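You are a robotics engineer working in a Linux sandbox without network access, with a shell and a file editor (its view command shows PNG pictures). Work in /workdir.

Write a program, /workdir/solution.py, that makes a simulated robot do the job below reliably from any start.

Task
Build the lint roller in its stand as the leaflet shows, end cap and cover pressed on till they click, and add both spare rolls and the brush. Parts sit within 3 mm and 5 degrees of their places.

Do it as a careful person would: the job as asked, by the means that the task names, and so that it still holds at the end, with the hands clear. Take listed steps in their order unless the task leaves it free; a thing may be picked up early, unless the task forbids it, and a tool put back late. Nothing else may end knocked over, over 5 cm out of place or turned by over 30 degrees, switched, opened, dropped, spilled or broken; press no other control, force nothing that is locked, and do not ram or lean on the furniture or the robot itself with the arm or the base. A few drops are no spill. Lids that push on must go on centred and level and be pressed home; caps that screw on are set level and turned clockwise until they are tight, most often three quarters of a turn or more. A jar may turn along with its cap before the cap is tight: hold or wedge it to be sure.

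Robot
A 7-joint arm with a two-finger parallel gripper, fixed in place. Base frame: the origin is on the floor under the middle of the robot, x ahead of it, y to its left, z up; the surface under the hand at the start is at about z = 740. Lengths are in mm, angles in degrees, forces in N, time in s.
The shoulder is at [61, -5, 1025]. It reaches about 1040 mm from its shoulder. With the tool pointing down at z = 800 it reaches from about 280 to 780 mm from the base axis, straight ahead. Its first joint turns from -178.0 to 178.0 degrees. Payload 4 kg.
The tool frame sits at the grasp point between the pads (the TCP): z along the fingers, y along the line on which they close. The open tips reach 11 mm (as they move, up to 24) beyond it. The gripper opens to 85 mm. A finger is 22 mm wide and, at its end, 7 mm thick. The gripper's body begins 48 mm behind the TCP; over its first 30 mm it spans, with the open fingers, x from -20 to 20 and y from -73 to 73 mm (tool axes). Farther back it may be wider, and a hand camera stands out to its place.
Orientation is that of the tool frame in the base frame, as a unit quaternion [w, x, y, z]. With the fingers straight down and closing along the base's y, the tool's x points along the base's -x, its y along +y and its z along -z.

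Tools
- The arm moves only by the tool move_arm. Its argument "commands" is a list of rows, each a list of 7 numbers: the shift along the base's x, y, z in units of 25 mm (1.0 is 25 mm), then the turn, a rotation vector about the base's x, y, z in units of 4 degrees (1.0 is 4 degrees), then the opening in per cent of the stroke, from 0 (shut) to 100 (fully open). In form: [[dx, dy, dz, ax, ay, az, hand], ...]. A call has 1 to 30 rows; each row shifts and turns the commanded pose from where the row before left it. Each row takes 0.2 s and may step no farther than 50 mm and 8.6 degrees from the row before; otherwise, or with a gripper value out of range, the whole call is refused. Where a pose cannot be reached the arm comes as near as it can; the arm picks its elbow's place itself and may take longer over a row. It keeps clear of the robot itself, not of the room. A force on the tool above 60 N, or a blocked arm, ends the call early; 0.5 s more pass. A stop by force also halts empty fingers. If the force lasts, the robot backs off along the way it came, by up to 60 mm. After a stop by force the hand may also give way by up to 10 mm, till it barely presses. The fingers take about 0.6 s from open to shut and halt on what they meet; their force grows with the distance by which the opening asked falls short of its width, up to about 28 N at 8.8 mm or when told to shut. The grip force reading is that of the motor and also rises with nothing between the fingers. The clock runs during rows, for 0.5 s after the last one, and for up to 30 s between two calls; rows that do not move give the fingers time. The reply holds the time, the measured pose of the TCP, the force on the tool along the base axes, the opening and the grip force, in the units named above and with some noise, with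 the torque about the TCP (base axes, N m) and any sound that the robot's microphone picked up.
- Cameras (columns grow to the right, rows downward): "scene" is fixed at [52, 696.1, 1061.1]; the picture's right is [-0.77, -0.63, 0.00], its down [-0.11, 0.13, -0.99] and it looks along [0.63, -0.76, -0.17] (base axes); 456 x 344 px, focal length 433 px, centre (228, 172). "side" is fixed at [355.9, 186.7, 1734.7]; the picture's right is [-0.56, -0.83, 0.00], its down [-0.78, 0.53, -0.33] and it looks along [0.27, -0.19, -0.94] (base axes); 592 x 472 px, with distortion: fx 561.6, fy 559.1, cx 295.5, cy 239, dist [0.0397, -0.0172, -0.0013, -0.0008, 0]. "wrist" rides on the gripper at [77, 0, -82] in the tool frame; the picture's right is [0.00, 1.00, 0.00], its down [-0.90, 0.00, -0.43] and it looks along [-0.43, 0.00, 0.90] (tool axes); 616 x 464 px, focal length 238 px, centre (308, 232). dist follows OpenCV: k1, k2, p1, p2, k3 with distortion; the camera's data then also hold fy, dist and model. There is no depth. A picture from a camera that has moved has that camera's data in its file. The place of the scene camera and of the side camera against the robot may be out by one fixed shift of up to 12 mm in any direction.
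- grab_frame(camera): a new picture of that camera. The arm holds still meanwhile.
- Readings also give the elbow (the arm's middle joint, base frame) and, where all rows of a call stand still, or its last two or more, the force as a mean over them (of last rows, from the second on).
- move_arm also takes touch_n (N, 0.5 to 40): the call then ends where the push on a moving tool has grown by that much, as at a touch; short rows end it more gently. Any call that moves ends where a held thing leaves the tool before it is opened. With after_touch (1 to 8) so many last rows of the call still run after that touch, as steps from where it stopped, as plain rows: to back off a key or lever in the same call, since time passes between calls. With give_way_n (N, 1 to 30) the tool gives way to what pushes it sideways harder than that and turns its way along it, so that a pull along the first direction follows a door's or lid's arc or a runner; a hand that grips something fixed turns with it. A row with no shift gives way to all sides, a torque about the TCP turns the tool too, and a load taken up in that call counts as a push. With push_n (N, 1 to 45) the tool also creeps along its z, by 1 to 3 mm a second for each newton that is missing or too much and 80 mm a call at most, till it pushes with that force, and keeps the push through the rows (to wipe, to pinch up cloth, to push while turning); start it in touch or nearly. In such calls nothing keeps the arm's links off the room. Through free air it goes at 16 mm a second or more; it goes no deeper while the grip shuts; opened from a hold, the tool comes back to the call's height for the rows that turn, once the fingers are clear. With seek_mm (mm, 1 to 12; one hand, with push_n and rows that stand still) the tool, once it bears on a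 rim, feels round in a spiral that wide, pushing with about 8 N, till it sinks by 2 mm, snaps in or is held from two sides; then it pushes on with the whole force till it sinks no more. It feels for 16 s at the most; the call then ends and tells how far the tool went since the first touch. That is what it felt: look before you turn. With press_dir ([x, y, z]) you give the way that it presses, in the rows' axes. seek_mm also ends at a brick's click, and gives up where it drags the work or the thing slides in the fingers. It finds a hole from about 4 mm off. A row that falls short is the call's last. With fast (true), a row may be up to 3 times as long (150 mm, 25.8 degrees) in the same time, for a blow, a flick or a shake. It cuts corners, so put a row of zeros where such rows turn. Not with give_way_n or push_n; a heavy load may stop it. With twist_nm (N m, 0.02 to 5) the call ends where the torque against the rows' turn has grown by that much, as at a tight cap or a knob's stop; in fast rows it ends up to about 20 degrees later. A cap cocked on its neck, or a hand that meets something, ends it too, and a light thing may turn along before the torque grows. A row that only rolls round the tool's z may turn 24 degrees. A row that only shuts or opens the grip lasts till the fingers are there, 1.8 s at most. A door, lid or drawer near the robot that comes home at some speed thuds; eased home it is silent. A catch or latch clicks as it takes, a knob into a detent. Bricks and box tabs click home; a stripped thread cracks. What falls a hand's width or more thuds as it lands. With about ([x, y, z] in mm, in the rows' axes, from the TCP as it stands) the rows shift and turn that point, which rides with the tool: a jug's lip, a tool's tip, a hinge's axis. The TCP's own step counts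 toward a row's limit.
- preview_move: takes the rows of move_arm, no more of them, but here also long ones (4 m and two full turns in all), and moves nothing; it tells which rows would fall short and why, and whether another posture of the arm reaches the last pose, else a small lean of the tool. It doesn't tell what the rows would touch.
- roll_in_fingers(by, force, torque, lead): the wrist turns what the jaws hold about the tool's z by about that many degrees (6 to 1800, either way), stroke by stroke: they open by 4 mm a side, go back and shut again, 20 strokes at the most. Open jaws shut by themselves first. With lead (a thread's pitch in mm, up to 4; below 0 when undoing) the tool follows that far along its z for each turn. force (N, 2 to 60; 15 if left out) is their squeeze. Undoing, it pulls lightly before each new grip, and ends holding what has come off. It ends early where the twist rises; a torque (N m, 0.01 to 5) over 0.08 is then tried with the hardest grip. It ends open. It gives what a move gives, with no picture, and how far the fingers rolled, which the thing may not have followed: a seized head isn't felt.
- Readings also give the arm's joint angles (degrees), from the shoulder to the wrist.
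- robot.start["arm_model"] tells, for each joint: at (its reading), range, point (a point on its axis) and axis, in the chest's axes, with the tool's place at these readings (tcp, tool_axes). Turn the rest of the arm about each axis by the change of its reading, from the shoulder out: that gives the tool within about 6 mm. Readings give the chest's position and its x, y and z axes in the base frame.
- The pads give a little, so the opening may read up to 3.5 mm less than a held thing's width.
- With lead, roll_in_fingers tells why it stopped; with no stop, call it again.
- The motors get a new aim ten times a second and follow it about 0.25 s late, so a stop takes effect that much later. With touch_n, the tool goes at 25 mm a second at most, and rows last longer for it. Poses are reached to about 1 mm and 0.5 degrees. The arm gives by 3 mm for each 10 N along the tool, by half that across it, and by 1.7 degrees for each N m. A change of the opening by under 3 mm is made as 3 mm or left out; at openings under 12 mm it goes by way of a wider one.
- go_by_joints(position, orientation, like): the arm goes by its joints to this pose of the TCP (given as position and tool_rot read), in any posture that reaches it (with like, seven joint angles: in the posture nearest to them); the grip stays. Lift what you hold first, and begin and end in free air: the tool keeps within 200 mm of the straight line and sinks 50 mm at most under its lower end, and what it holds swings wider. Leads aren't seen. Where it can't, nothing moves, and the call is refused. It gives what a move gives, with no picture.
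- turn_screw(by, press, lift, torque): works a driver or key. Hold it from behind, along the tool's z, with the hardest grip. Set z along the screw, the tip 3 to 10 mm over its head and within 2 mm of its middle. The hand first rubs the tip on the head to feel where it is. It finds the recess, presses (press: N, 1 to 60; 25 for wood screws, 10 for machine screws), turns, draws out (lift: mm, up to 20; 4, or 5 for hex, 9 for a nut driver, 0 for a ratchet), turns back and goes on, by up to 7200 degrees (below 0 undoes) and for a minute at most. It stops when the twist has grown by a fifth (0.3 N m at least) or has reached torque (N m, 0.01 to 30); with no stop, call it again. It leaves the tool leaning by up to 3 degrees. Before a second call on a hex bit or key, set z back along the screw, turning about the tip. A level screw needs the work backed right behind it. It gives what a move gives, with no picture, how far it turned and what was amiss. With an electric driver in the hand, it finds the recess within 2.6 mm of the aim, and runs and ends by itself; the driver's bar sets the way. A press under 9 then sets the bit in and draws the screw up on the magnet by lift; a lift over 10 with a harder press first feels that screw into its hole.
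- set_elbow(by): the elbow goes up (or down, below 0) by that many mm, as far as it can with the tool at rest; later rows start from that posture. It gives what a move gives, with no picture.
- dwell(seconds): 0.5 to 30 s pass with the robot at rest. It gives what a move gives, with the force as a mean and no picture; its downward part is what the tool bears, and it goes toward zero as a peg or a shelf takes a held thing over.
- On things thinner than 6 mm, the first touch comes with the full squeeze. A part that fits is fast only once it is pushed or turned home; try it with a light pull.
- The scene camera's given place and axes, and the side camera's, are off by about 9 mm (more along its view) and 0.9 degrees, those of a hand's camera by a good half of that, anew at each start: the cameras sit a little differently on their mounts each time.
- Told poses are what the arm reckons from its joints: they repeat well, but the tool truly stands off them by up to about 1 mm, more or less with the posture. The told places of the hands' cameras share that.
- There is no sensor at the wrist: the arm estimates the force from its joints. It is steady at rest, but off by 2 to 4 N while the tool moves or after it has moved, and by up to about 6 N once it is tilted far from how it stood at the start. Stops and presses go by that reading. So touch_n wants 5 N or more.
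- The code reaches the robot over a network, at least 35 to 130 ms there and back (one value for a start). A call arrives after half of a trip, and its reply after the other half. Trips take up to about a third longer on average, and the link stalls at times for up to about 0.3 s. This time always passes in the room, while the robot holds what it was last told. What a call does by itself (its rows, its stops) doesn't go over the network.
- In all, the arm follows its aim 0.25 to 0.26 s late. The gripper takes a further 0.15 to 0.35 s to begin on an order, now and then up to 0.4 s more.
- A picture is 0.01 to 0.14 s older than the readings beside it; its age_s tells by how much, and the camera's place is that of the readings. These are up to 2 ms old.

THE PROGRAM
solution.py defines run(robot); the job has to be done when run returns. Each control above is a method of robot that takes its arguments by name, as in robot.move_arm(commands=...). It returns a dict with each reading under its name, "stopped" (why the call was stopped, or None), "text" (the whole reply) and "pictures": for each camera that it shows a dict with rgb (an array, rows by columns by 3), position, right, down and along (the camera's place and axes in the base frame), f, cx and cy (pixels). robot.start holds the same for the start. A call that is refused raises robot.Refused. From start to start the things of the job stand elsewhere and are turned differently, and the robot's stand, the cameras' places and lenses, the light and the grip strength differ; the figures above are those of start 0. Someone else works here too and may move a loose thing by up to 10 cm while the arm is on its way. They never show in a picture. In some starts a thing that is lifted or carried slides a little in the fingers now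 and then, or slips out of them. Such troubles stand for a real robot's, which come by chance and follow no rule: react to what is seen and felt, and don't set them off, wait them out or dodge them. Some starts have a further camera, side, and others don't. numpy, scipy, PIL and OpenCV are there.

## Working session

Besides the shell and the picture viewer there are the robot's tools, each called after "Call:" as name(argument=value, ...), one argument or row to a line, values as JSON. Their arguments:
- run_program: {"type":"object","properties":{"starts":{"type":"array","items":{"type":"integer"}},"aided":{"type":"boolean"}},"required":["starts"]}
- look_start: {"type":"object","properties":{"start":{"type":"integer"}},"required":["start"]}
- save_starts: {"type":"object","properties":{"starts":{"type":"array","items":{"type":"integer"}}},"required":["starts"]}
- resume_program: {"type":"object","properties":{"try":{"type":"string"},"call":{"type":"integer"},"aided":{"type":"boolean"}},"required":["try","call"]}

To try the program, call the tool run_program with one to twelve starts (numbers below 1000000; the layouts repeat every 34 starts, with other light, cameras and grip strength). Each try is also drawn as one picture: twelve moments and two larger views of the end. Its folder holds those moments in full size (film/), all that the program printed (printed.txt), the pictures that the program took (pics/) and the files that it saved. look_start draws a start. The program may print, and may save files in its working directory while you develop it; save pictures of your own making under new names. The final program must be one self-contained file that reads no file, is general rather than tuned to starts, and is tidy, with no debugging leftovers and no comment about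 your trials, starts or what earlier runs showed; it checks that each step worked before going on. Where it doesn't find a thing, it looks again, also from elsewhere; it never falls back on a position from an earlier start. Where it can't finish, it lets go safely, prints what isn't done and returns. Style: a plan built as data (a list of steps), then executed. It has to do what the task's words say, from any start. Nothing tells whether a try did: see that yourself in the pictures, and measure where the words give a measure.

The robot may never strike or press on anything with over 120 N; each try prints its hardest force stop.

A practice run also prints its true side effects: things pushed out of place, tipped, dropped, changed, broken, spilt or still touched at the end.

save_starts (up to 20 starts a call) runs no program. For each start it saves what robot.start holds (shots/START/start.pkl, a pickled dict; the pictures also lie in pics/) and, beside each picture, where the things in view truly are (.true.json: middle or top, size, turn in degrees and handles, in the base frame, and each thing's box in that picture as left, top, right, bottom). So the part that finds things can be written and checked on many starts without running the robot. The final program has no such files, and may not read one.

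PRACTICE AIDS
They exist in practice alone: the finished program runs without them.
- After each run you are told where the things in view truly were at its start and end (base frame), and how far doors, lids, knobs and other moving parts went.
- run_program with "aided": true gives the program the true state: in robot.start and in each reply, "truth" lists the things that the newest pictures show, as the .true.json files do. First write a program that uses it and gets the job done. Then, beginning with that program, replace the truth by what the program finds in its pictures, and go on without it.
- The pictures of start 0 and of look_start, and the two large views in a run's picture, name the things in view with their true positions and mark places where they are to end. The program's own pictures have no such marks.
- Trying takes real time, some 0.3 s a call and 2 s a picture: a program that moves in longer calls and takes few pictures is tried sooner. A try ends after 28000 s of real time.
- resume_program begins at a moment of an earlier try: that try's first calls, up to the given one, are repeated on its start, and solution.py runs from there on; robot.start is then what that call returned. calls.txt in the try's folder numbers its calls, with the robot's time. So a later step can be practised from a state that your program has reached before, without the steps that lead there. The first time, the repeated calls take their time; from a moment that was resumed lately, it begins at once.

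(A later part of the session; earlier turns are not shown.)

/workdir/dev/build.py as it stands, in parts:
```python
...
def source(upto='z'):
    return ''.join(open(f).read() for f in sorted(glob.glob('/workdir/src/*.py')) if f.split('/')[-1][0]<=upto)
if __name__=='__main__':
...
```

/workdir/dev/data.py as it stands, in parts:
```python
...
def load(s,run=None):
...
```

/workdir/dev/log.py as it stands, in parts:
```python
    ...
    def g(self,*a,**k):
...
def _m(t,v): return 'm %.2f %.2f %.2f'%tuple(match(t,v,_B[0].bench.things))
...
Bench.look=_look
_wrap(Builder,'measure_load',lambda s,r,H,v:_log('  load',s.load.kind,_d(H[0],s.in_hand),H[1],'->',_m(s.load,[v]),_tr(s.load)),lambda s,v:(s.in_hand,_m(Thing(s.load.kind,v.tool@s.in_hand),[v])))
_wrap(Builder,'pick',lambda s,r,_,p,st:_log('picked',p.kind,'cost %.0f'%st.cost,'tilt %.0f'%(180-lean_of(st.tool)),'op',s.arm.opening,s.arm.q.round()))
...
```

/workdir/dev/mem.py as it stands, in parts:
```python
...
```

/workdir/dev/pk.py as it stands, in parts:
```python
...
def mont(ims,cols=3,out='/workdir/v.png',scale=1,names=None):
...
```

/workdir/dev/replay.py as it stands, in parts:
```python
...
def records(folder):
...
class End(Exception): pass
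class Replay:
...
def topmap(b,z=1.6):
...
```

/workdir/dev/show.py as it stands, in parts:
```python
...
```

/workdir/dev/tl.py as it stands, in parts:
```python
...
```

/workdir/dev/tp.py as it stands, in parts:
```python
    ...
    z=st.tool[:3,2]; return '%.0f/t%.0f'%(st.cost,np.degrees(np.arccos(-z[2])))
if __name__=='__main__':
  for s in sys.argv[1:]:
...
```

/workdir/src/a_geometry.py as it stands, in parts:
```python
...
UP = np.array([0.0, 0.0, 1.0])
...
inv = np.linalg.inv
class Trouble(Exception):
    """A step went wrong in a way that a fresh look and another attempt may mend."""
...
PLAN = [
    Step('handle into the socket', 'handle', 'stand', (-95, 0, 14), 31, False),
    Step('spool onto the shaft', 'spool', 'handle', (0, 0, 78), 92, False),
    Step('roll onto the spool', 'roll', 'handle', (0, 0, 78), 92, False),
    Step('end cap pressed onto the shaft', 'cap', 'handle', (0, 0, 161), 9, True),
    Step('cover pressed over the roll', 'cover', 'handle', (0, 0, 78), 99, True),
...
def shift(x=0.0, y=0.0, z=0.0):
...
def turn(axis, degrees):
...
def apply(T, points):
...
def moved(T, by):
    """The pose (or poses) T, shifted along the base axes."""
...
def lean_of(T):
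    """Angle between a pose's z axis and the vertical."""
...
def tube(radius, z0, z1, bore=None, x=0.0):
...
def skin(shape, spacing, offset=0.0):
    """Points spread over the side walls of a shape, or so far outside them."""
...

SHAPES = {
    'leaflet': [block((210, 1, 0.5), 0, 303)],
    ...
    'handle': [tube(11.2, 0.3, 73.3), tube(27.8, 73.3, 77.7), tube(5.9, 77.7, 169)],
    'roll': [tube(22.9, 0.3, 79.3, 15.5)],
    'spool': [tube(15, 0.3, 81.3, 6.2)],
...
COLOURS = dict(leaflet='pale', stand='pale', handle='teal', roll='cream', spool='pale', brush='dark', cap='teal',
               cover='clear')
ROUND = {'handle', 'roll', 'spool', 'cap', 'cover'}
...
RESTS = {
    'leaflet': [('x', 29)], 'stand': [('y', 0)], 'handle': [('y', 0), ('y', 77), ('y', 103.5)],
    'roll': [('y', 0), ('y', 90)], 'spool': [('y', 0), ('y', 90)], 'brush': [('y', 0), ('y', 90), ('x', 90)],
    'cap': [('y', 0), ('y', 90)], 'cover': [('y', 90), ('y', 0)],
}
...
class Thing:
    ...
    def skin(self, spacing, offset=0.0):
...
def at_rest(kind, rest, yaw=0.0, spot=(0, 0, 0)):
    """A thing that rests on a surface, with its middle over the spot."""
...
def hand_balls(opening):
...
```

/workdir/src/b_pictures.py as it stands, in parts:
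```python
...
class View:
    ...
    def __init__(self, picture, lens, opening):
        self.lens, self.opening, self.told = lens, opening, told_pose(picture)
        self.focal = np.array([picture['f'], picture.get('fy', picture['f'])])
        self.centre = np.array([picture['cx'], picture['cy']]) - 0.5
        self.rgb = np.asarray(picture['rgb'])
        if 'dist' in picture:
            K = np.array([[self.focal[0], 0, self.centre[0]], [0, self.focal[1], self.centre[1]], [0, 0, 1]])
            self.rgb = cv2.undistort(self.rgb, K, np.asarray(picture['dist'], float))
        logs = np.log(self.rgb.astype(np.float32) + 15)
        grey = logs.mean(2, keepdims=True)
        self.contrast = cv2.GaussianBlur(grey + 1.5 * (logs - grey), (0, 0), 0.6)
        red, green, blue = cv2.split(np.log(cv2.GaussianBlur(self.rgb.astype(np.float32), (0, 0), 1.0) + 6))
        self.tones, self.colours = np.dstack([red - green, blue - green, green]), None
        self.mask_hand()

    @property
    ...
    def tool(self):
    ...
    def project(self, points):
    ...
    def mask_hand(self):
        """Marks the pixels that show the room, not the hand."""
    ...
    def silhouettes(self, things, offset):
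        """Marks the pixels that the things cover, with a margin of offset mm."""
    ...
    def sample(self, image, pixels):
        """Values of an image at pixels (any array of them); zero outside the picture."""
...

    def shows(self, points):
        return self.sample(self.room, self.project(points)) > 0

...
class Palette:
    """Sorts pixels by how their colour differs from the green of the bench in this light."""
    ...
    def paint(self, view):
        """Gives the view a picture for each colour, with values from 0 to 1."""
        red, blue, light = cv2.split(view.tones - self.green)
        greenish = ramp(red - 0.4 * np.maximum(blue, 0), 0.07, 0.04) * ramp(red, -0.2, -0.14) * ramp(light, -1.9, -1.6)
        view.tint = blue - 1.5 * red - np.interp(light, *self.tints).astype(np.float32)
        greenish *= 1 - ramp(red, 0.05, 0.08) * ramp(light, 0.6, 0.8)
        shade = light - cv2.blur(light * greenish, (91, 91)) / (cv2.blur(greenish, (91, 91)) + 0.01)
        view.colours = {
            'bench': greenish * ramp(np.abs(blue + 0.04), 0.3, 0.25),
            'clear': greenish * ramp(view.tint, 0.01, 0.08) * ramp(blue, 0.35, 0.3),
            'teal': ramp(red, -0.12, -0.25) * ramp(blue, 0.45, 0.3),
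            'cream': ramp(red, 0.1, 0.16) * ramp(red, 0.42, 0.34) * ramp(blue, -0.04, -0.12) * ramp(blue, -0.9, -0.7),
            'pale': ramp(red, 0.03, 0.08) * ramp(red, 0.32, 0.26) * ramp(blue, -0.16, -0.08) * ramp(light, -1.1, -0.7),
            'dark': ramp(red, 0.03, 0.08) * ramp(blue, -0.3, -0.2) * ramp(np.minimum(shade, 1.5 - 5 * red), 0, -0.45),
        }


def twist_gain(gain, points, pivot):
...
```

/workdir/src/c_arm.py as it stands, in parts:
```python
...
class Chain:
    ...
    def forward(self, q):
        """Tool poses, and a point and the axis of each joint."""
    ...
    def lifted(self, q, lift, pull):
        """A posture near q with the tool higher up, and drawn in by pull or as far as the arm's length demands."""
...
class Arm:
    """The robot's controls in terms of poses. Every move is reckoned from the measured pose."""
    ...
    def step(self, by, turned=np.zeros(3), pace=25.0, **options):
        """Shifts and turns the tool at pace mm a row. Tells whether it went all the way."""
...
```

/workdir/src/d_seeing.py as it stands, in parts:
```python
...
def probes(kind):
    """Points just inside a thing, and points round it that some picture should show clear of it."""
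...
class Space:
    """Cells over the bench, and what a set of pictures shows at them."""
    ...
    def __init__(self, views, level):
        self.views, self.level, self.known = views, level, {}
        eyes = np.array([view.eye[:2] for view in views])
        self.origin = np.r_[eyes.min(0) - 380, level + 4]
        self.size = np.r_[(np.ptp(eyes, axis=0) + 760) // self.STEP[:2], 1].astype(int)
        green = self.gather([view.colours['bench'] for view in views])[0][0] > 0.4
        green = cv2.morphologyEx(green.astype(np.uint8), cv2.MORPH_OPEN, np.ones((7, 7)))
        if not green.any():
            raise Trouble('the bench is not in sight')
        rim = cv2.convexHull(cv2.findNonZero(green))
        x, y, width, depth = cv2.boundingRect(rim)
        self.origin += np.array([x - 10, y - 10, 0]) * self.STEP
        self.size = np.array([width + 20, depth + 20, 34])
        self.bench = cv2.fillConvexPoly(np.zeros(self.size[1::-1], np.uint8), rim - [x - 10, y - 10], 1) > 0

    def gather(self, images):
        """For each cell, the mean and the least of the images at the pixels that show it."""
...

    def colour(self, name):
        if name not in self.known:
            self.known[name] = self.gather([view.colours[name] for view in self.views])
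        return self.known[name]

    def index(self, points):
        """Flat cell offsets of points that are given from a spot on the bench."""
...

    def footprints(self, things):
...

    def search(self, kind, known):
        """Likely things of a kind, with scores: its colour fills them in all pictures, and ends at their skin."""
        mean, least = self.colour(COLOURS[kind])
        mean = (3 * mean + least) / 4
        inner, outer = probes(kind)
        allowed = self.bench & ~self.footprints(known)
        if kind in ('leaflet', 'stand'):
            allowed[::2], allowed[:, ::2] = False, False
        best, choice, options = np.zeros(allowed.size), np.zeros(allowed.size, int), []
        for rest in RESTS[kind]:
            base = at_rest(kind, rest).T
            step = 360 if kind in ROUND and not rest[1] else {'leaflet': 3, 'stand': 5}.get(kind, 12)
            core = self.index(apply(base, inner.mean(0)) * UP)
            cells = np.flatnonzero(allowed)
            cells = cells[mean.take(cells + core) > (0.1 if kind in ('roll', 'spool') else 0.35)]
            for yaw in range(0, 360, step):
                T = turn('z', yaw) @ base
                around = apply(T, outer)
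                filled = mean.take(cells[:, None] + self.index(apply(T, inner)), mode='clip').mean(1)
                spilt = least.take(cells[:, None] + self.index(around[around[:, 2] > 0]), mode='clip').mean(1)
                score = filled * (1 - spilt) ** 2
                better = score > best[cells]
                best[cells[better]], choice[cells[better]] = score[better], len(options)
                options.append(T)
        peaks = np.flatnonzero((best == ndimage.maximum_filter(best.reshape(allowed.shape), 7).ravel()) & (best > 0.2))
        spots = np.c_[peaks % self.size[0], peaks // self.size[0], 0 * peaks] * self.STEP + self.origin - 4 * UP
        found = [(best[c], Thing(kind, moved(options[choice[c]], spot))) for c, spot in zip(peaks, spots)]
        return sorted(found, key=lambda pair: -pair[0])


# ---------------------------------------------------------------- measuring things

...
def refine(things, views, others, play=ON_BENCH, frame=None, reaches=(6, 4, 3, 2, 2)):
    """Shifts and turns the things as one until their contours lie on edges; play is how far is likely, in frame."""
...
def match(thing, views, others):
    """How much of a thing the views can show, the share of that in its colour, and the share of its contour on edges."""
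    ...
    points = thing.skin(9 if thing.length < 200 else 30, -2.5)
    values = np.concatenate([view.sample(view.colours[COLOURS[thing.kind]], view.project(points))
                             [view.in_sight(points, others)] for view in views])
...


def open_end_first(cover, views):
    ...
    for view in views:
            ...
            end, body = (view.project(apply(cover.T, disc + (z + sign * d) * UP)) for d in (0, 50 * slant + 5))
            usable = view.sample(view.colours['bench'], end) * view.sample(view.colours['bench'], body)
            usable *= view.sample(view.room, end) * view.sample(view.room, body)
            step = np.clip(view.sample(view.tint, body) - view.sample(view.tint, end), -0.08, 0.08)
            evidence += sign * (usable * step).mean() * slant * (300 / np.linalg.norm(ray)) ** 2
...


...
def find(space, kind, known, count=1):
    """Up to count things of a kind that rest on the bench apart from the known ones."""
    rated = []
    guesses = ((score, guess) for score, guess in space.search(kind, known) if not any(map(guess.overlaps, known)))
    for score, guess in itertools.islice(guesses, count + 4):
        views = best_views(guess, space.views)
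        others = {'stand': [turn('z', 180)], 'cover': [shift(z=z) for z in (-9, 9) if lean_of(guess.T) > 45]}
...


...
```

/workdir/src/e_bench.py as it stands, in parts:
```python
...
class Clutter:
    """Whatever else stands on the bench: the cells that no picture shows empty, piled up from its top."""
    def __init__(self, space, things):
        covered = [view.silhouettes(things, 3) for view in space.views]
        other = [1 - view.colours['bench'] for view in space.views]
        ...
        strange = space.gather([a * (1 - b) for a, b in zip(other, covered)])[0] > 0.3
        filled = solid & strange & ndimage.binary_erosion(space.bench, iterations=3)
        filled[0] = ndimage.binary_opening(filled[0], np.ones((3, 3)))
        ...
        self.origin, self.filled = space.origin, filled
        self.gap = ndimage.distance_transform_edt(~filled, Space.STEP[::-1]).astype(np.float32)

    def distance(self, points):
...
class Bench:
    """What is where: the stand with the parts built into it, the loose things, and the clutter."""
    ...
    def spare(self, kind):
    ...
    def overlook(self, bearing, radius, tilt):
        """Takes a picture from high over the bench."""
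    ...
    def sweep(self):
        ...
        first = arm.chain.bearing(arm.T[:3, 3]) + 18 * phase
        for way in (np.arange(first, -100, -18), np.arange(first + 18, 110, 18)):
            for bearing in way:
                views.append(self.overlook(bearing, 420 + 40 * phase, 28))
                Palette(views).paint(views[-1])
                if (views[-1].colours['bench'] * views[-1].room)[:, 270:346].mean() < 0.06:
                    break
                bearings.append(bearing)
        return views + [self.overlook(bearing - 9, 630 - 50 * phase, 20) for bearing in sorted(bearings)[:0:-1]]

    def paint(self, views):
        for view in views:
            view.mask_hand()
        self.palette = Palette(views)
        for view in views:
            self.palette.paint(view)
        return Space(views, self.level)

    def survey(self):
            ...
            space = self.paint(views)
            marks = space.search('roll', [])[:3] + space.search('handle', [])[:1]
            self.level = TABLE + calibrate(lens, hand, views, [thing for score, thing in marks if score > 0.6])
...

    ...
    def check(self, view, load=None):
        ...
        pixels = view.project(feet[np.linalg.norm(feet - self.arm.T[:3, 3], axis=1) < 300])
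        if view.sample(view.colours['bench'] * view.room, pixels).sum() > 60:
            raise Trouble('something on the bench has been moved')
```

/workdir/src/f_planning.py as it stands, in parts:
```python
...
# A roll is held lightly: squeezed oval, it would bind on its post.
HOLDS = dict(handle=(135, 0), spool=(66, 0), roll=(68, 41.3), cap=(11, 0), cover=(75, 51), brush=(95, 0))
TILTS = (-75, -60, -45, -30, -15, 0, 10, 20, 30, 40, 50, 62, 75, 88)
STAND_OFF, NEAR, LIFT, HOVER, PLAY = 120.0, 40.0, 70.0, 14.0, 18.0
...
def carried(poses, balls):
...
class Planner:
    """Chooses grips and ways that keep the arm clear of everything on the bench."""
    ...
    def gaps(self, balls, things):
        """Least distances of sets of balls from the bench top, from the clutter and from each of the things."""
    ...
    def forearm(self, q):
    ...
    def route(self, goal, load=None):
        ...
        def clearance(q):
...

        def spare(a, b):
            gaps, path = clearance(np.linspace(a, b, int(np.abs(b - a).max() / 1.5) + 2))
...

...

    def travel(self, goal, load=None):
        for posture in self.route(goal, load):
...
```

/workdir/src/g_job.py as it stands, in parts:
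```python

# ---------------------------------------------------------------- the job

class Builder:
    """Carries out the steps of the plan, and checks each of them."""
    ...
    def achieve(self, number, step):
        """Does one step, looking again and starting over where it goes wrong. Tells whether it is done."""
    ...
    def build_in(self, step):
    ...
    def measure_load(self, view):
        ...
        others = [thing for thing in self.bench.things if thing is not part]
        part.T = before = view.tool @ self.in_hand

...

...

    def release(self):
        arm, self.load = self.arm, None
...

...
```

```bash
cd /workdir/dev && sed -n '/== step 3/,$p' ../runs/018_start18/log.txt | grep -v "  build\|measure roll\|measure cover" | cut -c1-190 | head -40; sed -n '/== step 3/,/== step 4/p' ../runs/018_start15/log.txt | cut -c1-190 | head -12; python3 - <<'E'
from replay import *
recs=records('/workdir/runs/018_start18'); n=0
for name,kw,r in recs[1:]:
    if 'refused' in r:
        if 300<n<328: print('  refused',np.round(kw['position']),np.round(kw['like']),r['refused'][:150])
        continue
    n+=1
    if 316<=n<328 and name!='grab_frame': print(n,name,r['position'],r['joint angles'])
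E
```

```text
139 == step 3 True 46s
152 picked cover cost 59 tilt 39 op 53.2 [ 72.  80.  21.  13.  -8.  51. -46.]
156   load cover [-3.39  0.02  5.26] [ 0.    4.27 -0.  ] m 0.64 0.91 0.11 -> m 0.66 0.93 0.38 est-true [ 2.3  -1.23 -2.19] tilt 90/85.7
160 set down
172 picked cover cost 13 tilt 2 op 54.8 [ 60.  44.  18.  83. -17.  56. -68.]
177   load cover [-1.65  0.01 -2.1 ] [-0.   -0.86 -0.  ] m 0.80 0.43 0.18 -> m 0.78 0.43 0.32 est-true [-2.63  1.2   0.87] tilt 2/1.5
180   load cover [ 0.  0. -0.] [ 0.  0. -0.] m 0.78 0.43 0.34 -> m 0.78 0.43 0.34 est-true [-2.45  0.75  1.13] tilt 2/0.6
182 slid cover True [1.94 1.41 2.62] [ 0.44 -0.69  0.09] F [-2.2 -1.1  5.9]  clicks 1 [ 63.  61.   4. 112. -46. -82.   3.]
185   confirm cover True m 0.68 0.13 0.68 est-true [ 1.27  1.16 -1.83] tilt 0/0.5
204 pressed cover
204 == step 4 True 99s
217 picked roll cost 3 tilt 15 op 43.2 [33. 50.  2. 61. -2. 84. -1.]
217 insert TROUBLE no clear way for the arm
217 build_in TROUBLE no clear way for the arm
221   load roll [0. 0. 0.] [ 0. -0. -0.] m 0.09 0.99 0.39 -> m 0.88 0.94 0.36 est-true [-1.3  -0.79 -0.77] tilt 0/0.2
225 set down
248 survey 10 level 739.5 5 stan(512,516,0) leaf(644,637,29) roll(516,289,0) roll(687,390,0) brus(309,551,0)
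260 picked roll cost 3 tilt 15 op 43.2 [32. 50.  0. 61. -1. 83. -2.]
260 insert TROUBLE no clear way for the arm
260 build_in TROUBLE no clear way for the arm
263   load roll [-1.95  0.02 10.  ] [-0.  -0.1  0. ] m 0.09 0.99 0.16 -> m 0.92 0.95 0.62 est-true [-4.93 -2.44 -8.84] tilt 1/0.2
267 set down
290 survey 10 level 739.5 5 stan(512,516,0) leaf(644,637,29) roll(520,292,0) roll(687,390,0) brus(308,551,0)
302 picked roll cost 4 tilt 15 op 43.2 [32. 52.  1. 58. -1. 85. -2.]
302 insert TROUBLE no clear way for the arm
302 build_in TROUBLE no clear way for the arm
305   load roll [-5.67  0.03  4.11] [-0.   -2.07  0.  ] m 0.08 0.99 0.31 -> m 0.89 0.95 0.63 est-true [-5.87 -2.69 -3.07] tilt 0/2.4
309 set down
326 survey TROUBLE the arm finds no way to a posture
331 survey TROUBLE the arm finds no way to a posture
335 survey TROUBLE the arm finds no way to a posture
339 survey TROUBLE the arm finds no way to a posture
341 == step 5 False 136s
320 == step 3 True 355s
324   measure cover [-0.74  0.33  0.  ] [-0.    0.   -0.98] m 1.00 0.56 0.71 est-true [0.52 0.81 0.7 ] tilt 90/90.0
326   measure cover [ 0.7  -0.33  0.  ] [-0.    0.    0.68] m 1.00 0.60 0.60 est-true [0.68 0.78 0.7 ] tilt 90/90.0
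331   measure cover [-0.13  0.25 -0.  ] [ 0.   -0.    0.01] m 0.82 0.61 0.64 est-true [0.54 1.04 0.7 ] tilt 90/90.0
333 picked cover cost 75 tilt 15 op 54.4 [  7.  55. -15.  61.  21.  52.  62.]
337 measure_load TROUBLE the cover is not in the fingers as it was taken
341 set down
345   measure cover [-2.97  4.04  0.  ] [-0.    0.   -3.27] m 1.00 0.84 0.83 est-true [-0.65  0.32  0.7 ] tilt 90/90.0
347   measure cover [ 0.04 -0.42  0.  ] [-0.    0.    0.01] m 1.00 0.69 0.72 est-true [-0.62 -0.1   0.7 ] tilt 90/90.0
349   measure cover [-0.94  0.43  0.  ] [-0.    0.   -0.55] m 0.99 0.56 0.50 est-true [-1.13  0.06  0.71] tilt 90/90.0
351 picked cover cost 15 tilt 28 op 52.8 [32. 60. -2. 52. 13. 94. 22.]
356   load cover [0.39 0.   0.04] [-0.   -0.33 -0.  ] m 0.88 0.53 0.37 -> m 0.88 0.53 0.61 est-true [1.03 1.29 0.77] tilt 0/0.5
317 go_by_joints [482.8, -12.2, 1060.0] [-0.7, -2.2, 1.6, 113.0, -0.9, 41.3, 1.6]
319 go_by_joints [312.7, 335.5, 1060.1] [39.5, -2.4, -12.7, 113.3, -1.2, 40.9, 1.3]
321 go_by_joints [195.3, 398.3, 1059.4] [64.7, -2.4, -5.9, 113.4, -0.9, 40.9, 1.0]
323 go_by_joints [64.1, 421.2, 1059.7] [72.4, -2.0, -16.6, 112.9, -0.4, 41.1, 0.2]
  refused [ -68.  403. 1060.] [107.  -2.  -1. 113.   0.  41.  -1.] it found no way there; nothing moved
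325 go_by_joints [-2.6, 417.0, 1059.9] [76.2, -1.9, -21.7, 112.7, -0.5, 41.0, 0.3]
  refused [ -68.  403. 1060.] [107.  -2.  -1. 113.   0.  41.  -1.] it found no way there; nothing moved
326 go_by_joints [-34.9, 411.4, 1060.0] [78.1, -1.8, -24.3, 112.6, -0.5, 41.0, 0.2]
  refused [ -68.  403. 1060.] [107.  -2.  -1. 113.   0.  41.  -1.] it found no way there; nothing moved
327 move_arm [-35.1, 411.4, 1060.0] [78.1, -1.8, -24.3, 112.6, -0.5, 41.0, 0.1]
```

```bash
cd /workdir/dev && cat > world.py <<'E'
from replay import *
def replay_until(folder,n):
    """Replays with the current source up to call n (or to the first Trouble after it); gives the builder."""
    R=Replay(folder); B=Builder(R)
    def note(self,reply,f=Arm.note):
        f(self,reply)
        if R.n>=n: raise End('there')
    Arm.note,old=note,Arm.note
    try:
        for k,s in enumerate(PLAN):
            if not B.achieve(k,s): break
    except End as e: print(e,R.n)
    Arm.note=old
    return B
def save(B,f):
    b=B.bench; pickle.dump((b.level,[(t.kind,t.T) for t in b.things],len(b.built),b.clutter.__dict__,B.arm.robot.start,B.arm.q),open(f,'wb'))
def load_world(f):
    level,th,nb,cl,start,q=pickle.load(open(f,'rb'))
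    arm=Arm(types.SimpleNamespace(start=start)); arm.q=q; arm.T=arm.chain.forward(q[None])[0][0]; b=Bench(arm); b.level=level; th=[Thing(*t) for t in th]; b.stand=th[0]; b.built=th[1:1+nb]; b.loose=th[1+nb:]
    b.clutter=Clutter.__new__(Clutter); b.clutter.__dict__=cl
    return arm,b,Planner(arm,b)
if __name__=='__main__': save(replay_until(sys.argv[1],int(sys.argv[2])),sys.argv[3])
E
python3 world.py 018_start18 206 s18.pkl & python3 world.py 018_start15 321 s15.pkl; wait
cat > e.py <<'E'
from world import *
arm,b,P=load_world('s18.pkl'); step=PLAN[5]
for p in b.spare('roll'):
    cost,pick,place=P.build_in(p,step); print(p.middle,cost,pick.cost,place.cost,180-lean_of(place.tool),place.tool[:3,2],place.raised,pick.raised)
    arm.opening=43; 
    for nm,q,T in (('pick',pick.raised,moved(p.T,UP*LIFT)),('place',place.raised,moved(place.part,UP*(step.entry+HOVER)))):
        balls=hand_balls(43); others=[t for t in b.things if t is not p]
        print(nm,P.gaps(carried(arm.chain.forward(q[None])[0],balls),others).round(),P.gaps(P.forearm(q[None]),others).round())
        for lift,pull in itertools.product((50,110,180,260),(0,.6)):
            top=arm.chain.lifted(q,lift,pull*lift); qs=np.linspace(q,top,20); g=P.gaps(carried(arm.chain.forward(qs)[0],balls),others)
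            print('   ',lift,pull,g.min(0).round(),arm.chain.forward(top[None])[0][0,:3,3].round())
    break
print([t.kind for t in others])
mont([topmap(b,2.5)],1)
E
python3 e.py
```

```text
there 206
end cap pressed onto the shaft: the arm falls short of a pose
end cap pressed onto the shaft: no cap is to be seen
end cap pressed onto the shaft: the cap does not go in
there 321
[514.85 288.74 779.14] 30.299930738221107 2.9018579869212515 22.398072751299857 15.001531536541819 [ 0.23 -0.13 -0.97] [57.47 58.46 11.47 44.38  5.23 75.37 97.67] [32.3  50.74  0.76 60.27 -1.05 83.98 -1.51]
pick [[119. 323.  77.  30.  61.  56.  55.  34.  31. 122. 243.]] [[387. 533. 264. 212. 227. 223. 199. 196. 127. 313. 411.]]
    50 0 [119. 323.  77.  30.  61.  56.  55.  34.  30. 122. 243.] [515. 289. 929.]
    50 0.6 [119. 323.  77.  30.  61.  56.  55.  34.  30. 122. 243.] [490. 273. 929.]
    110 0 [119. 323.  77.  30.  61.  56.  55.  34.  31. 122. 243.] [515. 289. 989.]
    110 0.6 [119. 323.  77.  30.  61.  56.  55.  34.  31. 122. 243.] [459. 254. 989.]
    180 0 [119. 323.  77.  30.  61.  56.  55.  34.  31. 122. 243.] [ 523.  294. 1057.]
    180 0.6 [119. 323.  77.  30.  61.  56.  55.  34.  31. 122. 243.] [ 424.  231. 1059.]
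    260 0 [119. 323.  77.  30.  61.  56.  55.  34.  31. 122. 243.] [ 547.  309. 1139.]
    260 0.6 [119. 323.  77.  30.  61.  56.  55.  34.  31. 122. 243.] [ 383.  206. 1139.]
place [[117. 144.  30.  31.  31.  26.  31.  22.  45. 147. 116.]] [[385. 345. 220. 224. 241. 236. 215. 210.  62. 381. 298.]]
    50 0 [117. 144.  30.  30.  30.  26.  30.  22.  31. 147. 116.] [523. 498. 928.]
    50 0.6 [117. 144.  30.  30.  30.  26.  30.  21.  30. 147. 116.] [505. 473. 928.]
    110 0 [117. 144.  30.  30.  30.  26.  30.  21.  31. 147. 116.] [520. 493. 988.]
    110 0.6 [117. 144.  30.  30.  30.  26.  30.  21.  30. 147. 116.] [484. 444. 988.]
    180 0 [117. 144.  30.  30.  30.  25.  29.  21.  30. 147. 116.] [ 501.  468. 1058.]
    180 0.6 [117. 144.  30.  30.  30.  26.  30.  22.  30. 147. 116.] [ 459.  411. 1058.]
    260 0 [117. 144.  30.  30.  30.  25.  29.  20.  30. 147. 116.] [ 472.  428. 1138.]
    260 0.6 [117. 144.  30.  30.  30.  26.  30.  22.  30. 147. 116.] [ 431.  372. 1138.]
['stand', 'handle', 'spool', 'roll', 'cap', 'cover', 'leaflet', 'roll', 'brush']
```

View /workdir/v.png

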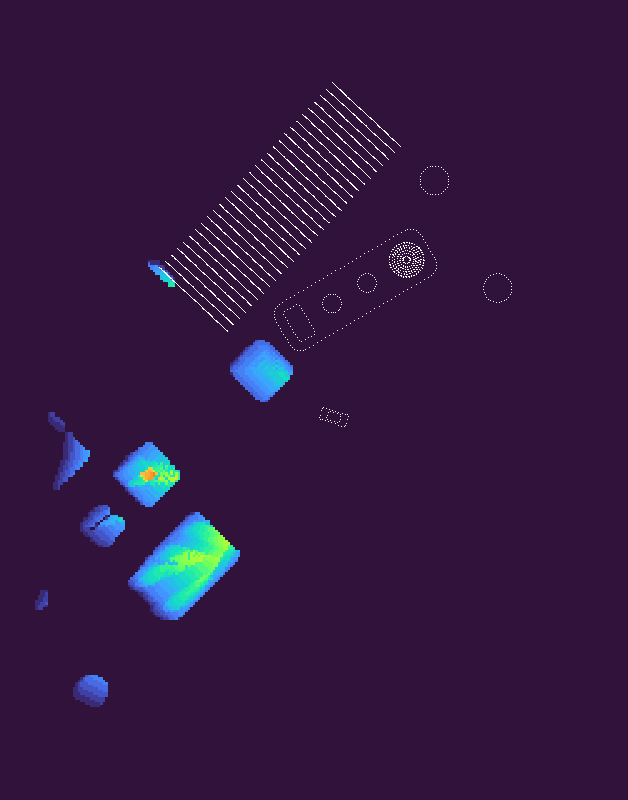

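```bash
cd /workdir/dev && cat > e.py <<'E'
from world import *
arm,b,P=load_world('s18.pkl'); step=PLAN[5]
p=b.spare('roll')[0]
cost,pick,place=P.build_in(p,step)
arm.opening=43; arm.q=pick.raised; arm.T=moved(pick.tool,UP*LIFT); p.T=moved(p.T,UP*LIFT)
balls=hand_balls(43); others=[t for t in b.things if t is not p]
pts=apply(inv(arm.T),p.skin(12)); balls=np.vstack([balls,np.c_[pts,np.full(len(pts),4.)]])
for q in (pick.raised,place.raised):
  for lift,pull in itertools.product((50,110,180,260),(0,.6)):
    top=arm.chain.lifted(q,lift,pull*lift); qs=np.linspace(q,top,20); g=P.gaps(carried(arm.chain.forward(qs)[0],balls),others)
    print('   ',lift,pull,g[0].round(),g.min(0).round(),top.round())
E
python3 e.py
```

```text
    50 0 [ 66. 323.  62.  30.  61.  56.  55.  34.  31. 122. 243.] [ 66. 323.  62.  30.  61.  56.  55.  34.  30. 122. 243.] [32. 48.  1. 56. -1. 91. -2.]
    50 0.6 [ 66. 323.  62.  30.  61.  56.  55.  34.  31. 122. 243.] [ 66. 323.  62.  30.  61.  56.  55.  34.  30. 122. 243.] [32. 44.  1. 65. -1. 86. -2.]
    110 0 [ 66. 323.  62.  30.  61.  56.  55.  34.  31. 122. 243.] [ 66. 323.  62.  30.  61.  56.  55.  34.  31. 122. 243.] [ 32.  47.   1.  48.  -1. 100.  -2.]
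    110 0.6 [ 66. 323.  62.  30.  61.  56.  55.  34.  31. 122. 243.] [ 66. 323.  62.  30.  61.  56.  55.  34.  31. 122. 243.] [32. 36.  0. 68. -1. 91. -2.]
    180 0 [ 66. 323.  62.  30.  61.  56.  55.  34.  31. 122. 243.] [ 66. 323.  62.  30.  61.  56.  55.  34.  31. 122. 243.] [ 32.  47.   1.  34.  -1. 112.  -2.]
    180 0.6 [ 66. 323.  62.  30.  61.  56.  55.  34.  31. 122. 243.] [ 66. 323.  62.  30.  61.  56.  55.  34.  31. 122. 243.] [32. 28.  0. 69. -1. 98. -2.]
    260 0 [ 66. 323.  62.  30.  61.  56.  55.  34.  31. 122. 243.] [ 66. 323.  62.  30.  56.  51.  55.  34.  31. 117. 243.] [ 32.  43.   0.  26.  -1. 112.  -2.]
    260 0.6 [ 66. 323.  62.  30.  61.  56.  55.  34.  31. 122. 243.] [ 66. 323.  62.  30.  61.  56.  55.  34.  31. 122. 243.] [ 32.  21.   0.  65.  -1. 109.  -2.]
    50 0 [ 65. 144.  15.  19.  31.  24.  31.  19.  45. 120. 116.] [ 65. 144.  15.  19.  30.  24.  28.  19.  31. 120. 116.] [57. 57. 12. 39.  5. 83. 99.]
    50 0.6 [ 65. 144.  15.  19.  31.  24.  31.  19.  45. 120. 116.] [ 65. 144.  15.  14.  25.  18.  22.  13.  30. 120. 116.] [58. 51. 12. 51.  6. 76. 98.]
    110 0 [ 65. 144.  15.  19.  31.  24.  31.  19.  45. 120. 116.] [ 65. 144.  15.  19.  29.  22.  25.  17.  31. 120. 116.] [ 57.  55.  12.  31.   5.  92. 101.]
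    110 0.6 [ 65. 144.  15.  19.  31.  24.  31.  19.  45. 120. 116.] [ 65. 144.  15.  14.  25.  17.  21.  13.  30. 120. 116.] [59. 43. 12. 55.  7. 79. 99.]
    180 0 [ 65. 144.  15.  19.  31.  24.  31.  19.  45. 120. 116.] [ 65. 144.  15.  18.  25.  18.  21.  12.  30. 120. 116.] [ 57.  49.  12.  30.   6.  98. 102.]
    180 0.6 [ 65. 144.  15.  19.  31.  24.  31.  19.  45. 120. 116.] [ 65. 144.  15.  15.  25.  17.  22.  13.  30. 120. 116.] [ 60.  35.  12.  57.   8.  85. 101.]
    260 0 [ 65. 144.  15.  19.  31.  24.  31.  19.  45. 120. 116.] [ 65. 144.  15.  18.  24.  16.  20.  11.  30. 120. 116.] [ 57.  42.  13.  30.   7. 105. 105.]
    260 0.6 [ 65. 144.  15.  19.  31.  24.  31.  19.  45. 120. 116.] [ 65. 144.  15.  17.  25.  17.  22.  13.  30. 120. 116.] [ 60.  28.  13.  55.   9.  95. 103.]
```

```bash
cd /workdir/dev && python3 show.py 018_start15 2 1 326 327 328 329 330 331 332 333 337 349 | cut -c1-220; python3 tl.py 018_start15 cover 326 345 | cut -c1-200
```

```text
327 move_arm {'commands': (10, array([  0.02,   0.  ,  -0.16,  -0.  ,   0.01,   0.01, 100.  ])), 'touch_n': 8} [746.8, 139.5, 770.7] [1.2, -0.6, 0.3] 85.2 None None
328 move_arm {'commands': (1, array([  0.03,  -0.01,   0.01,  -0.01,   0.03,  -0.02, 100.  ]))} [748.0, 139.2, 771.7] [1.0, -1.1, -1.9] 85.2 None None
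329 move_arm {'commands': (1, array([ -0.02,   0.  ,  -0.03,   0.01,  -0.07,  -0.02, 100.  ]))} [747.8, 139.3, 770.3] [0.2, -1.5, -1.4] 85.2 None None
330 move_arm {'commands': (1, array([ -0.01,  -0.  ,   0.02,  -0.  ,   0.01,   0.06, 100.  ]))} [747.2, 138.6, 770.7] [0.0, -1.0, -1.8] 85.2 None None
332 move_arm {'commands': (1, array([ 0.,  0.,  0.,  0.,  0.,  0., 60.]))} [747.2, 139.7, 771.3] [-0.2, -1.6, -1.6] 54.4 None None
333 move_arm {'commands': (3, array([ 0.  ,  0.  ,  0.93,  0.  ,  0.  ,  0.  , 60.  ]))} [747.2, 139.1, 840.9] [1.9, 0.7, -1.5] 54.4 None None
326 grab      ([737.0, 119.0, 767.0], 90)
332 move [747.2, 139.7, 771.3] [-0.2, -1.6, -1.6] 54.4   ([745.0, 121.0, 768.0], 90)
333 move [747.2, 139.1, 840.9] [1.9, 0.7, -1.5] 54.4   ([746.0, 120.0, 837.0], 90)
334 go_b [746.5, 139.7, 891.0] [0.2, -0.9, -1.6] 54.4   ([745.0, 120.0, 887.0], 90)
335 go_b [532.3, 232.1, 841.4] [1.8, 0.1, -0.8] 54.4   ([522.0, 216.0, 838.0], 92)
338 move [531.9, 231.4, 796.0] [0.0, 1.6, -1.3] 54.4   ([522.0, 215.0, 793.0], 92)
339 move [532.0, 231.2, 770.8] [0.2, 1.3, 3.1] 54.4   ([522.0, 215.0, 767.0], 90)
```

View /workdir/v.png

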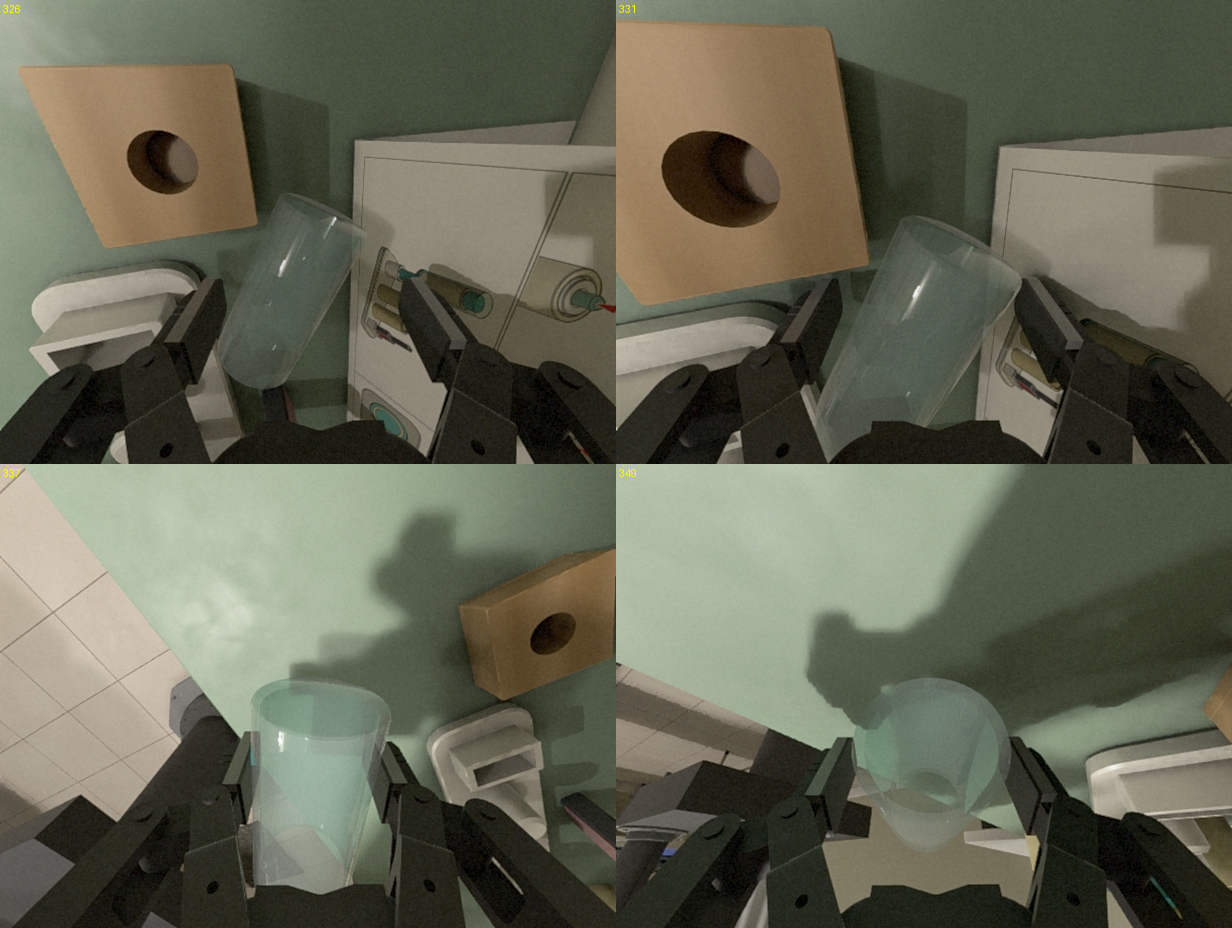

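```bash
cd /workdir && cat > dev/ed.py <<'E'
A,B,C,D,Eb,F,G=['/workdir/src/'+x for x in ('a_geometry.py','b_pictures.py','c_arm.py','d_seeing.py','e_bench.py','f_planning.py','g_job.py')]
def sub(f,a,b):
    s=open(f).read(); assert s.count(a)==1,(f,a,s.count(a)); open(f,'w').write(s.replace(a,b))
def span(f,a,b,new):
    s=open(f).read(); assert s.count(a)==1,(f,a,s.count(a)); i=s.index(a); j=s.index(b,i+1) if b else len(s); open(f,'w').write(s[:i]+new+s[j:])
E
cd dev && python3 - <<'E'
from ed import *
# memory
sub(B,"""        red, green, blue = cv2.split(np.log(cv2.GaussianBlur(self.rgb.astype(np.float32), (0, 0), 1.0) + 6))
        self.tones, self.colours = np.dstack([red - green, blue - green, green]), None
        self.mask_hand()
""","""        self.colours = self.tint = None
        self.mask_hand()

    @property
    def tones(self):
        \"\"\"For each pixel, on a log scale: red against green, blue against green, and green.\"\"\"
        red, green, blue = cv2.split(np.log(cv2.GaussianBlur(self.rgb.astype(np.float32), (0, 0), 1.0) + 6))
        return np.dstack([red - green, blue - green, green])
""")
sub(B,"""    def shows(self, points):""","""    def colour(self, name):
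        \"\"\"How surely each pixel of the room has a colour, from 0 to 1.\"\"\"
        return self.colours[name] * self.room / np.float32(255)

    def shows(self, points):""")
sub(B,"Gives the view a picture for each colour, with values from 0 to 1.","Gives the view a picture for each colour.")
sub(B,"        view.colours = {\n","        colours = {\n")
sub(B,"""0, -0.45),
        }
""","""0, -0.45),
        }
        view.colours = {name: (255 * image).astype(np.uint8) for name, image in colours.items()}
""")
sub(D,"self.views, self.level, self.known = views, level, {}","self.views = views")
sub(D,"green = self.gather([view.colours['bench'] for view in views])[0][0] > 0.4","green = self.colour('bench')[0][0] > 0.4")
span(D,"    def colour(self, name):","    def index(","""    def colour(self, name):
        return self.gather(view.colour(name) for view in self.views)

""")
sub(D,"view.sample(view.colours[COLOURS[thing.kind]], view.project(points))","view.sample(view.colour(COLOURS[thing.kind]), view.project(points))")
sub(D,"""            usable = view.sample(view.colours['bench'], end) * view.sample(view.colours['bench'], body)
            usable *= view.sample(view.room, end) * view.sample(view.room, body)
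""","""            usable = view.sample(view.colour('bench'), end) * view.sample(view.colour('bench'), body)
""")
span(Eb,"        covered = [view.silhouettes","        filled = solid","""        covered = [(view, view.silhouettes(things, 3)) for view in space.views]
        solid = space.gather(np.maximum(1 - view.colour('bench'), known) for view, known in covered)[0] > 0.9
        strange = space.gather((1 - view.colour('bench')) * (1 - known) for view, known in covered)[0] > 0.3
""")
sub(Eb,"""        self.gap = ndimage.distance_transform_edt(~filled, Space.STEP[::-1]).astype(np.float32)
""","""        flat = np.array([cv2.distanceTransform(np.uint8(~layer), cv2.DIST_L2, 0) for layer in filled]).clip(0, 200)
        flat, heights = flat * np.float32(Space.STEP[0]), np.float32(Space.STEP[2] * np.arange(len(filled)))
        self.gap = np.array([np.hypot(flat, heights[:, None, None] - z).min(0) for z in heights])
""")
sub(Eb,"(views[-1].colours['bench'] * views[-1].room)[:, 270:346]","views[-1].colour('bench')[:, 270:346]")
sub(Eb,"view.colours['bench'] * view.room","view.colour('bench')")
# sweep
span(Eb,"        for way in (np.arange(first","    def paint(","""        for way in (np.arange(first, -100, -18), np.arange(first + 18, 110, 18)):
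            with suppress(Trouble):
                for bearing in way:
                    views.append(self.overlook(bearing, 420 + 40 * phase, 28))
                    Palette(views).paint(views[-1])
                    if views[-1].colour('bench')[:, 270:346].mean() < 0.06:
                        break
                    bearings.append(bearing)
        for bearing in sorted(bearings)[:0:-1]:
            with suppress(Trouble):
                views.append(self.overlook(bearing - 9, 630 - 50 * phase, 20))
        if len(views) < 3:
            raise Trouble('the arm finds no way to look over the bench')
        return views

""")
# candidates for each way of resting
span(D,"    def search(self, kind, known):","\n\n# ------",'''    def search(self, kind, known):
        """For each way of resting, likely things of a kind with their scores, best first.

        A thing is likely where its colour fills it in all pictures, and ends at its skin.
        """
        mean, least = self.colour(COLOURS[kind])
        mean = (3 * mean + least) / 4
        inner, outer = probes(kind)
        allowed = self.bench & ~self.footprints(known)
        if kind in ('leaflet', 'stand'):
            allowed[::2], allowed[:, ::2] = False, False
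        for rest in RESTS[kind]:
            base = at_rest(kind, rest).T
            step = 360 if kind in ROUND and not rest[1] else {'leaflet': 3, 'stand': 5}.get(kind, 12)
            core = self.index(apply(base, inner.mean(0)) * UP)
            cells = np.flatnonzero(allowed)
            cells = cells[mean.take(cells + core) > (0.1 if kind in ('roll', 'spool') else 0.35)]
            best, yaws = np.zeros((2, allowed.size))
            for yaw in range(0, 360, step):
                T = turn('z', yaw) @ base
                around = apply(T, outer)
                filled = mean.take(cells[:, None] + self.index(apply(T, inner)), mode='clip').mean(1)
                spilt = least.take(cells[:, None] + self.index(around[around[:, 2] > 0]), mode='clip').mean(1)
                score = filled * (1 - spilt) ** 2
                better = score > best[cells]
                best[cells[better]], yaws[cells[better]] = score[better], yaw
            peaks = np.flatnonzero(best == ndimage.maximum_filter(best.reshape(allowed.shape), 7).ravel().clip(0.2))
            peaks = peaks[np.argsort(-best[peaks])]
            spots = np.c_[peaks % self.size[0], peaks // self.size[0], 0 * peaks] * self.STEP + self.origin - 4 * UP
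            yield [(best[c], Thing(kind, shift(*spot) @ turn('z', yaws[c]) @ base)) for c, spot in zip(peaks, spots)]
''')
sub(D,"""    rated = []
    guesses = ((score, guess) for score, guess in space.search(kind, known) if not any(map(guess.overlaps, known)))
    for score, guess in itertools.islice(guesses, count + 4):
""","""    rated, guesses = [], []
    for likely in space.search(kind, known):
        guesses += itertools.islice((pair for pair in likely if not any(map(pair[1].overlaps, known))), count + 2)
    for score, guess in guesses:
""")
sub(Eb,"marks = space.search('roll', [])[:3] + space.search('handle', [])[:1]","marks = next(space.search('roll', []))[:3] + next(space.search('handle', []))[:1]")
# roll squash
sub(F,"roll=(68, 41.3)","roll=(68, 40.5)")
span(G,"        part.T = before = view.tool @ self.in_hand","    def release(",'''        jaws = view.tool @ np.diag([1, view.opening / ROLL_WIDTH if part.kind == 'roll' else 1, 1, 1])

        def rate(T):
            return match(Thing(part.kind, jaws @ T), [view], others)

        def fit(across, along, pivot):
            guess = Thing(part.kind, jaws @ turn('y', pivot) @ shift(across) @ self.in_hand @ shift(z=along))
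            refine([guess], [view], others, (0.5, 0.05, 0.5, 0.01, 1, 0.01), view.tool, (8, 5, 3, 2))
            T = inv(jaws) @ guess.T
            return rate(T).edges - 0.003 * np.linalg.norm([across, along, pivot]), T

        before = self.in_hand
        fits = [(rate(before).edges + 0.08, before), fit(0, 0, 0)]
        if max(edges for edges, _ in fits) < 0.65:
            far = itertools.starmap(fit, itertools.product((-4, 0, 4), (-10, -5, 0, 5, 10), (-16, -8, 0, 8, 16)))
            fits += [(edges - 0.15, T) for edges, T in far]
        self.in_hand = max(fits, key=lambda pair: pair[0])[1]
        part.T = view.tool @ self.in_hand
        _, colour, edges = rate(self.in_hand)
        if edges < 0.25 or colour < 0.2:
            raise Trouble(f'the {part.kind} is not in the fingers as it was taken')
        return (inv(before) @ self.in_hand)[2, 3]

''')
sub(A,"SHAPES = {","ROLL_WIDTH = 45.8\nSHAPES = {")
sub(A,"tube(22.9, 0.3","tube(ROLL_WIDTH / 2, 0.3")
# route
span(F,"        def spare(a, b):","    def travel(",'''        def clear(a, b, margin):
            """Whether the way between two postures keeps the margin, or near the ends half of the gap there."""
            gaps, path = clearance(np.linspace(a, b, int(np.abs(b - a).max() / 1.5) + 2))
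            off_ends = np.linalg.norm(path[:, None] - tools[:, :3, 3], axis=2)
            return (gaps > (near_ends + 0.007 * margin * off_ends).min(1).clip(None, margin)).all()

        end_gaps, ladders = clearance(ends)[0], []
        near_ends = np.minimum(end_gaps / 2, end_gaps - 2)
        for q in ends:
            rungs = [(lift * (1 + pull), self.chain.lifted(q, lift, pull * lift))
                     for lift, pull in itertools.product((50, 110, 180, 260), (0, 0.6))]
            ladders.append([(0, q)] + [rung for rung in rungs if clear(q, rung[1], 8)])
        for margin in (28, 16, 8):
            for (_, a), (_, b) in sorted(itertools.product(*ladders), key=lambda pair: pair[0][0] + pair[1][0]):
                if clear(a, b, margin):
                    return [a, b, goal]
        raise Trouble('no clear way for the arm')

''')
sub('log.py',"_m(Thing(s.load.kind,v.tool@s.in_hand),[v])","'' ")
sub('log.py',"'->',_m(s.load,[v])","'->',_m(Thing(s.load.kind,v.tool@np.diag([1,v.opening/45.8 if s.load.kind=='roll' else 1,1,1])@s.in_hand),[v])")
E
python3 mem.py 018_start26 | tail -4; cat t.py
```

```text
search cap 251 337 0.0s
search cover 251 337 0.0s
__init__  251 337 0.5s
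11.127358198165894 12.972395899
from replay import *
ims=[]
for f in sys.argv[1:]:
    R=Replay(f); arm=Arm(R); b=Bench(arm); t0=time.time(); V=b.survey(ALL); th=true_things(R.seen.values())
    print(f,'level %.1f'%b.level,end=' ')
    for t in b.things:
        if t.kind=='leaflet': print('leaf',end=' '); continue
        o=min([o for o in th if o.kind==t.kind],key=lambda o:np.linalg.norm(o.middle-t.middle))
        print('%s %.2f(%.1f)'%(t.kind[:3],match(t,best_views(t,V),b.things).edges,np.linalg.norm((o.T-t.T)[:2,3])),end=' ')
        if t.kind=='cover': print('ev %.3f'%open_end_first(t,V),end=' ')
    print(len(b.things),'%.0fs'%(time.time()-t0))
    ims.append(topmap(b)); pickle.dump((b.level,[(t.kind,t.T) for t in b.things],b.clutter.__dict__,R.start,arm.q),open(f'w{f.split("start")[1]}.pkl','wb'))
mont(ims,3,names=sys.argv[1:])
```

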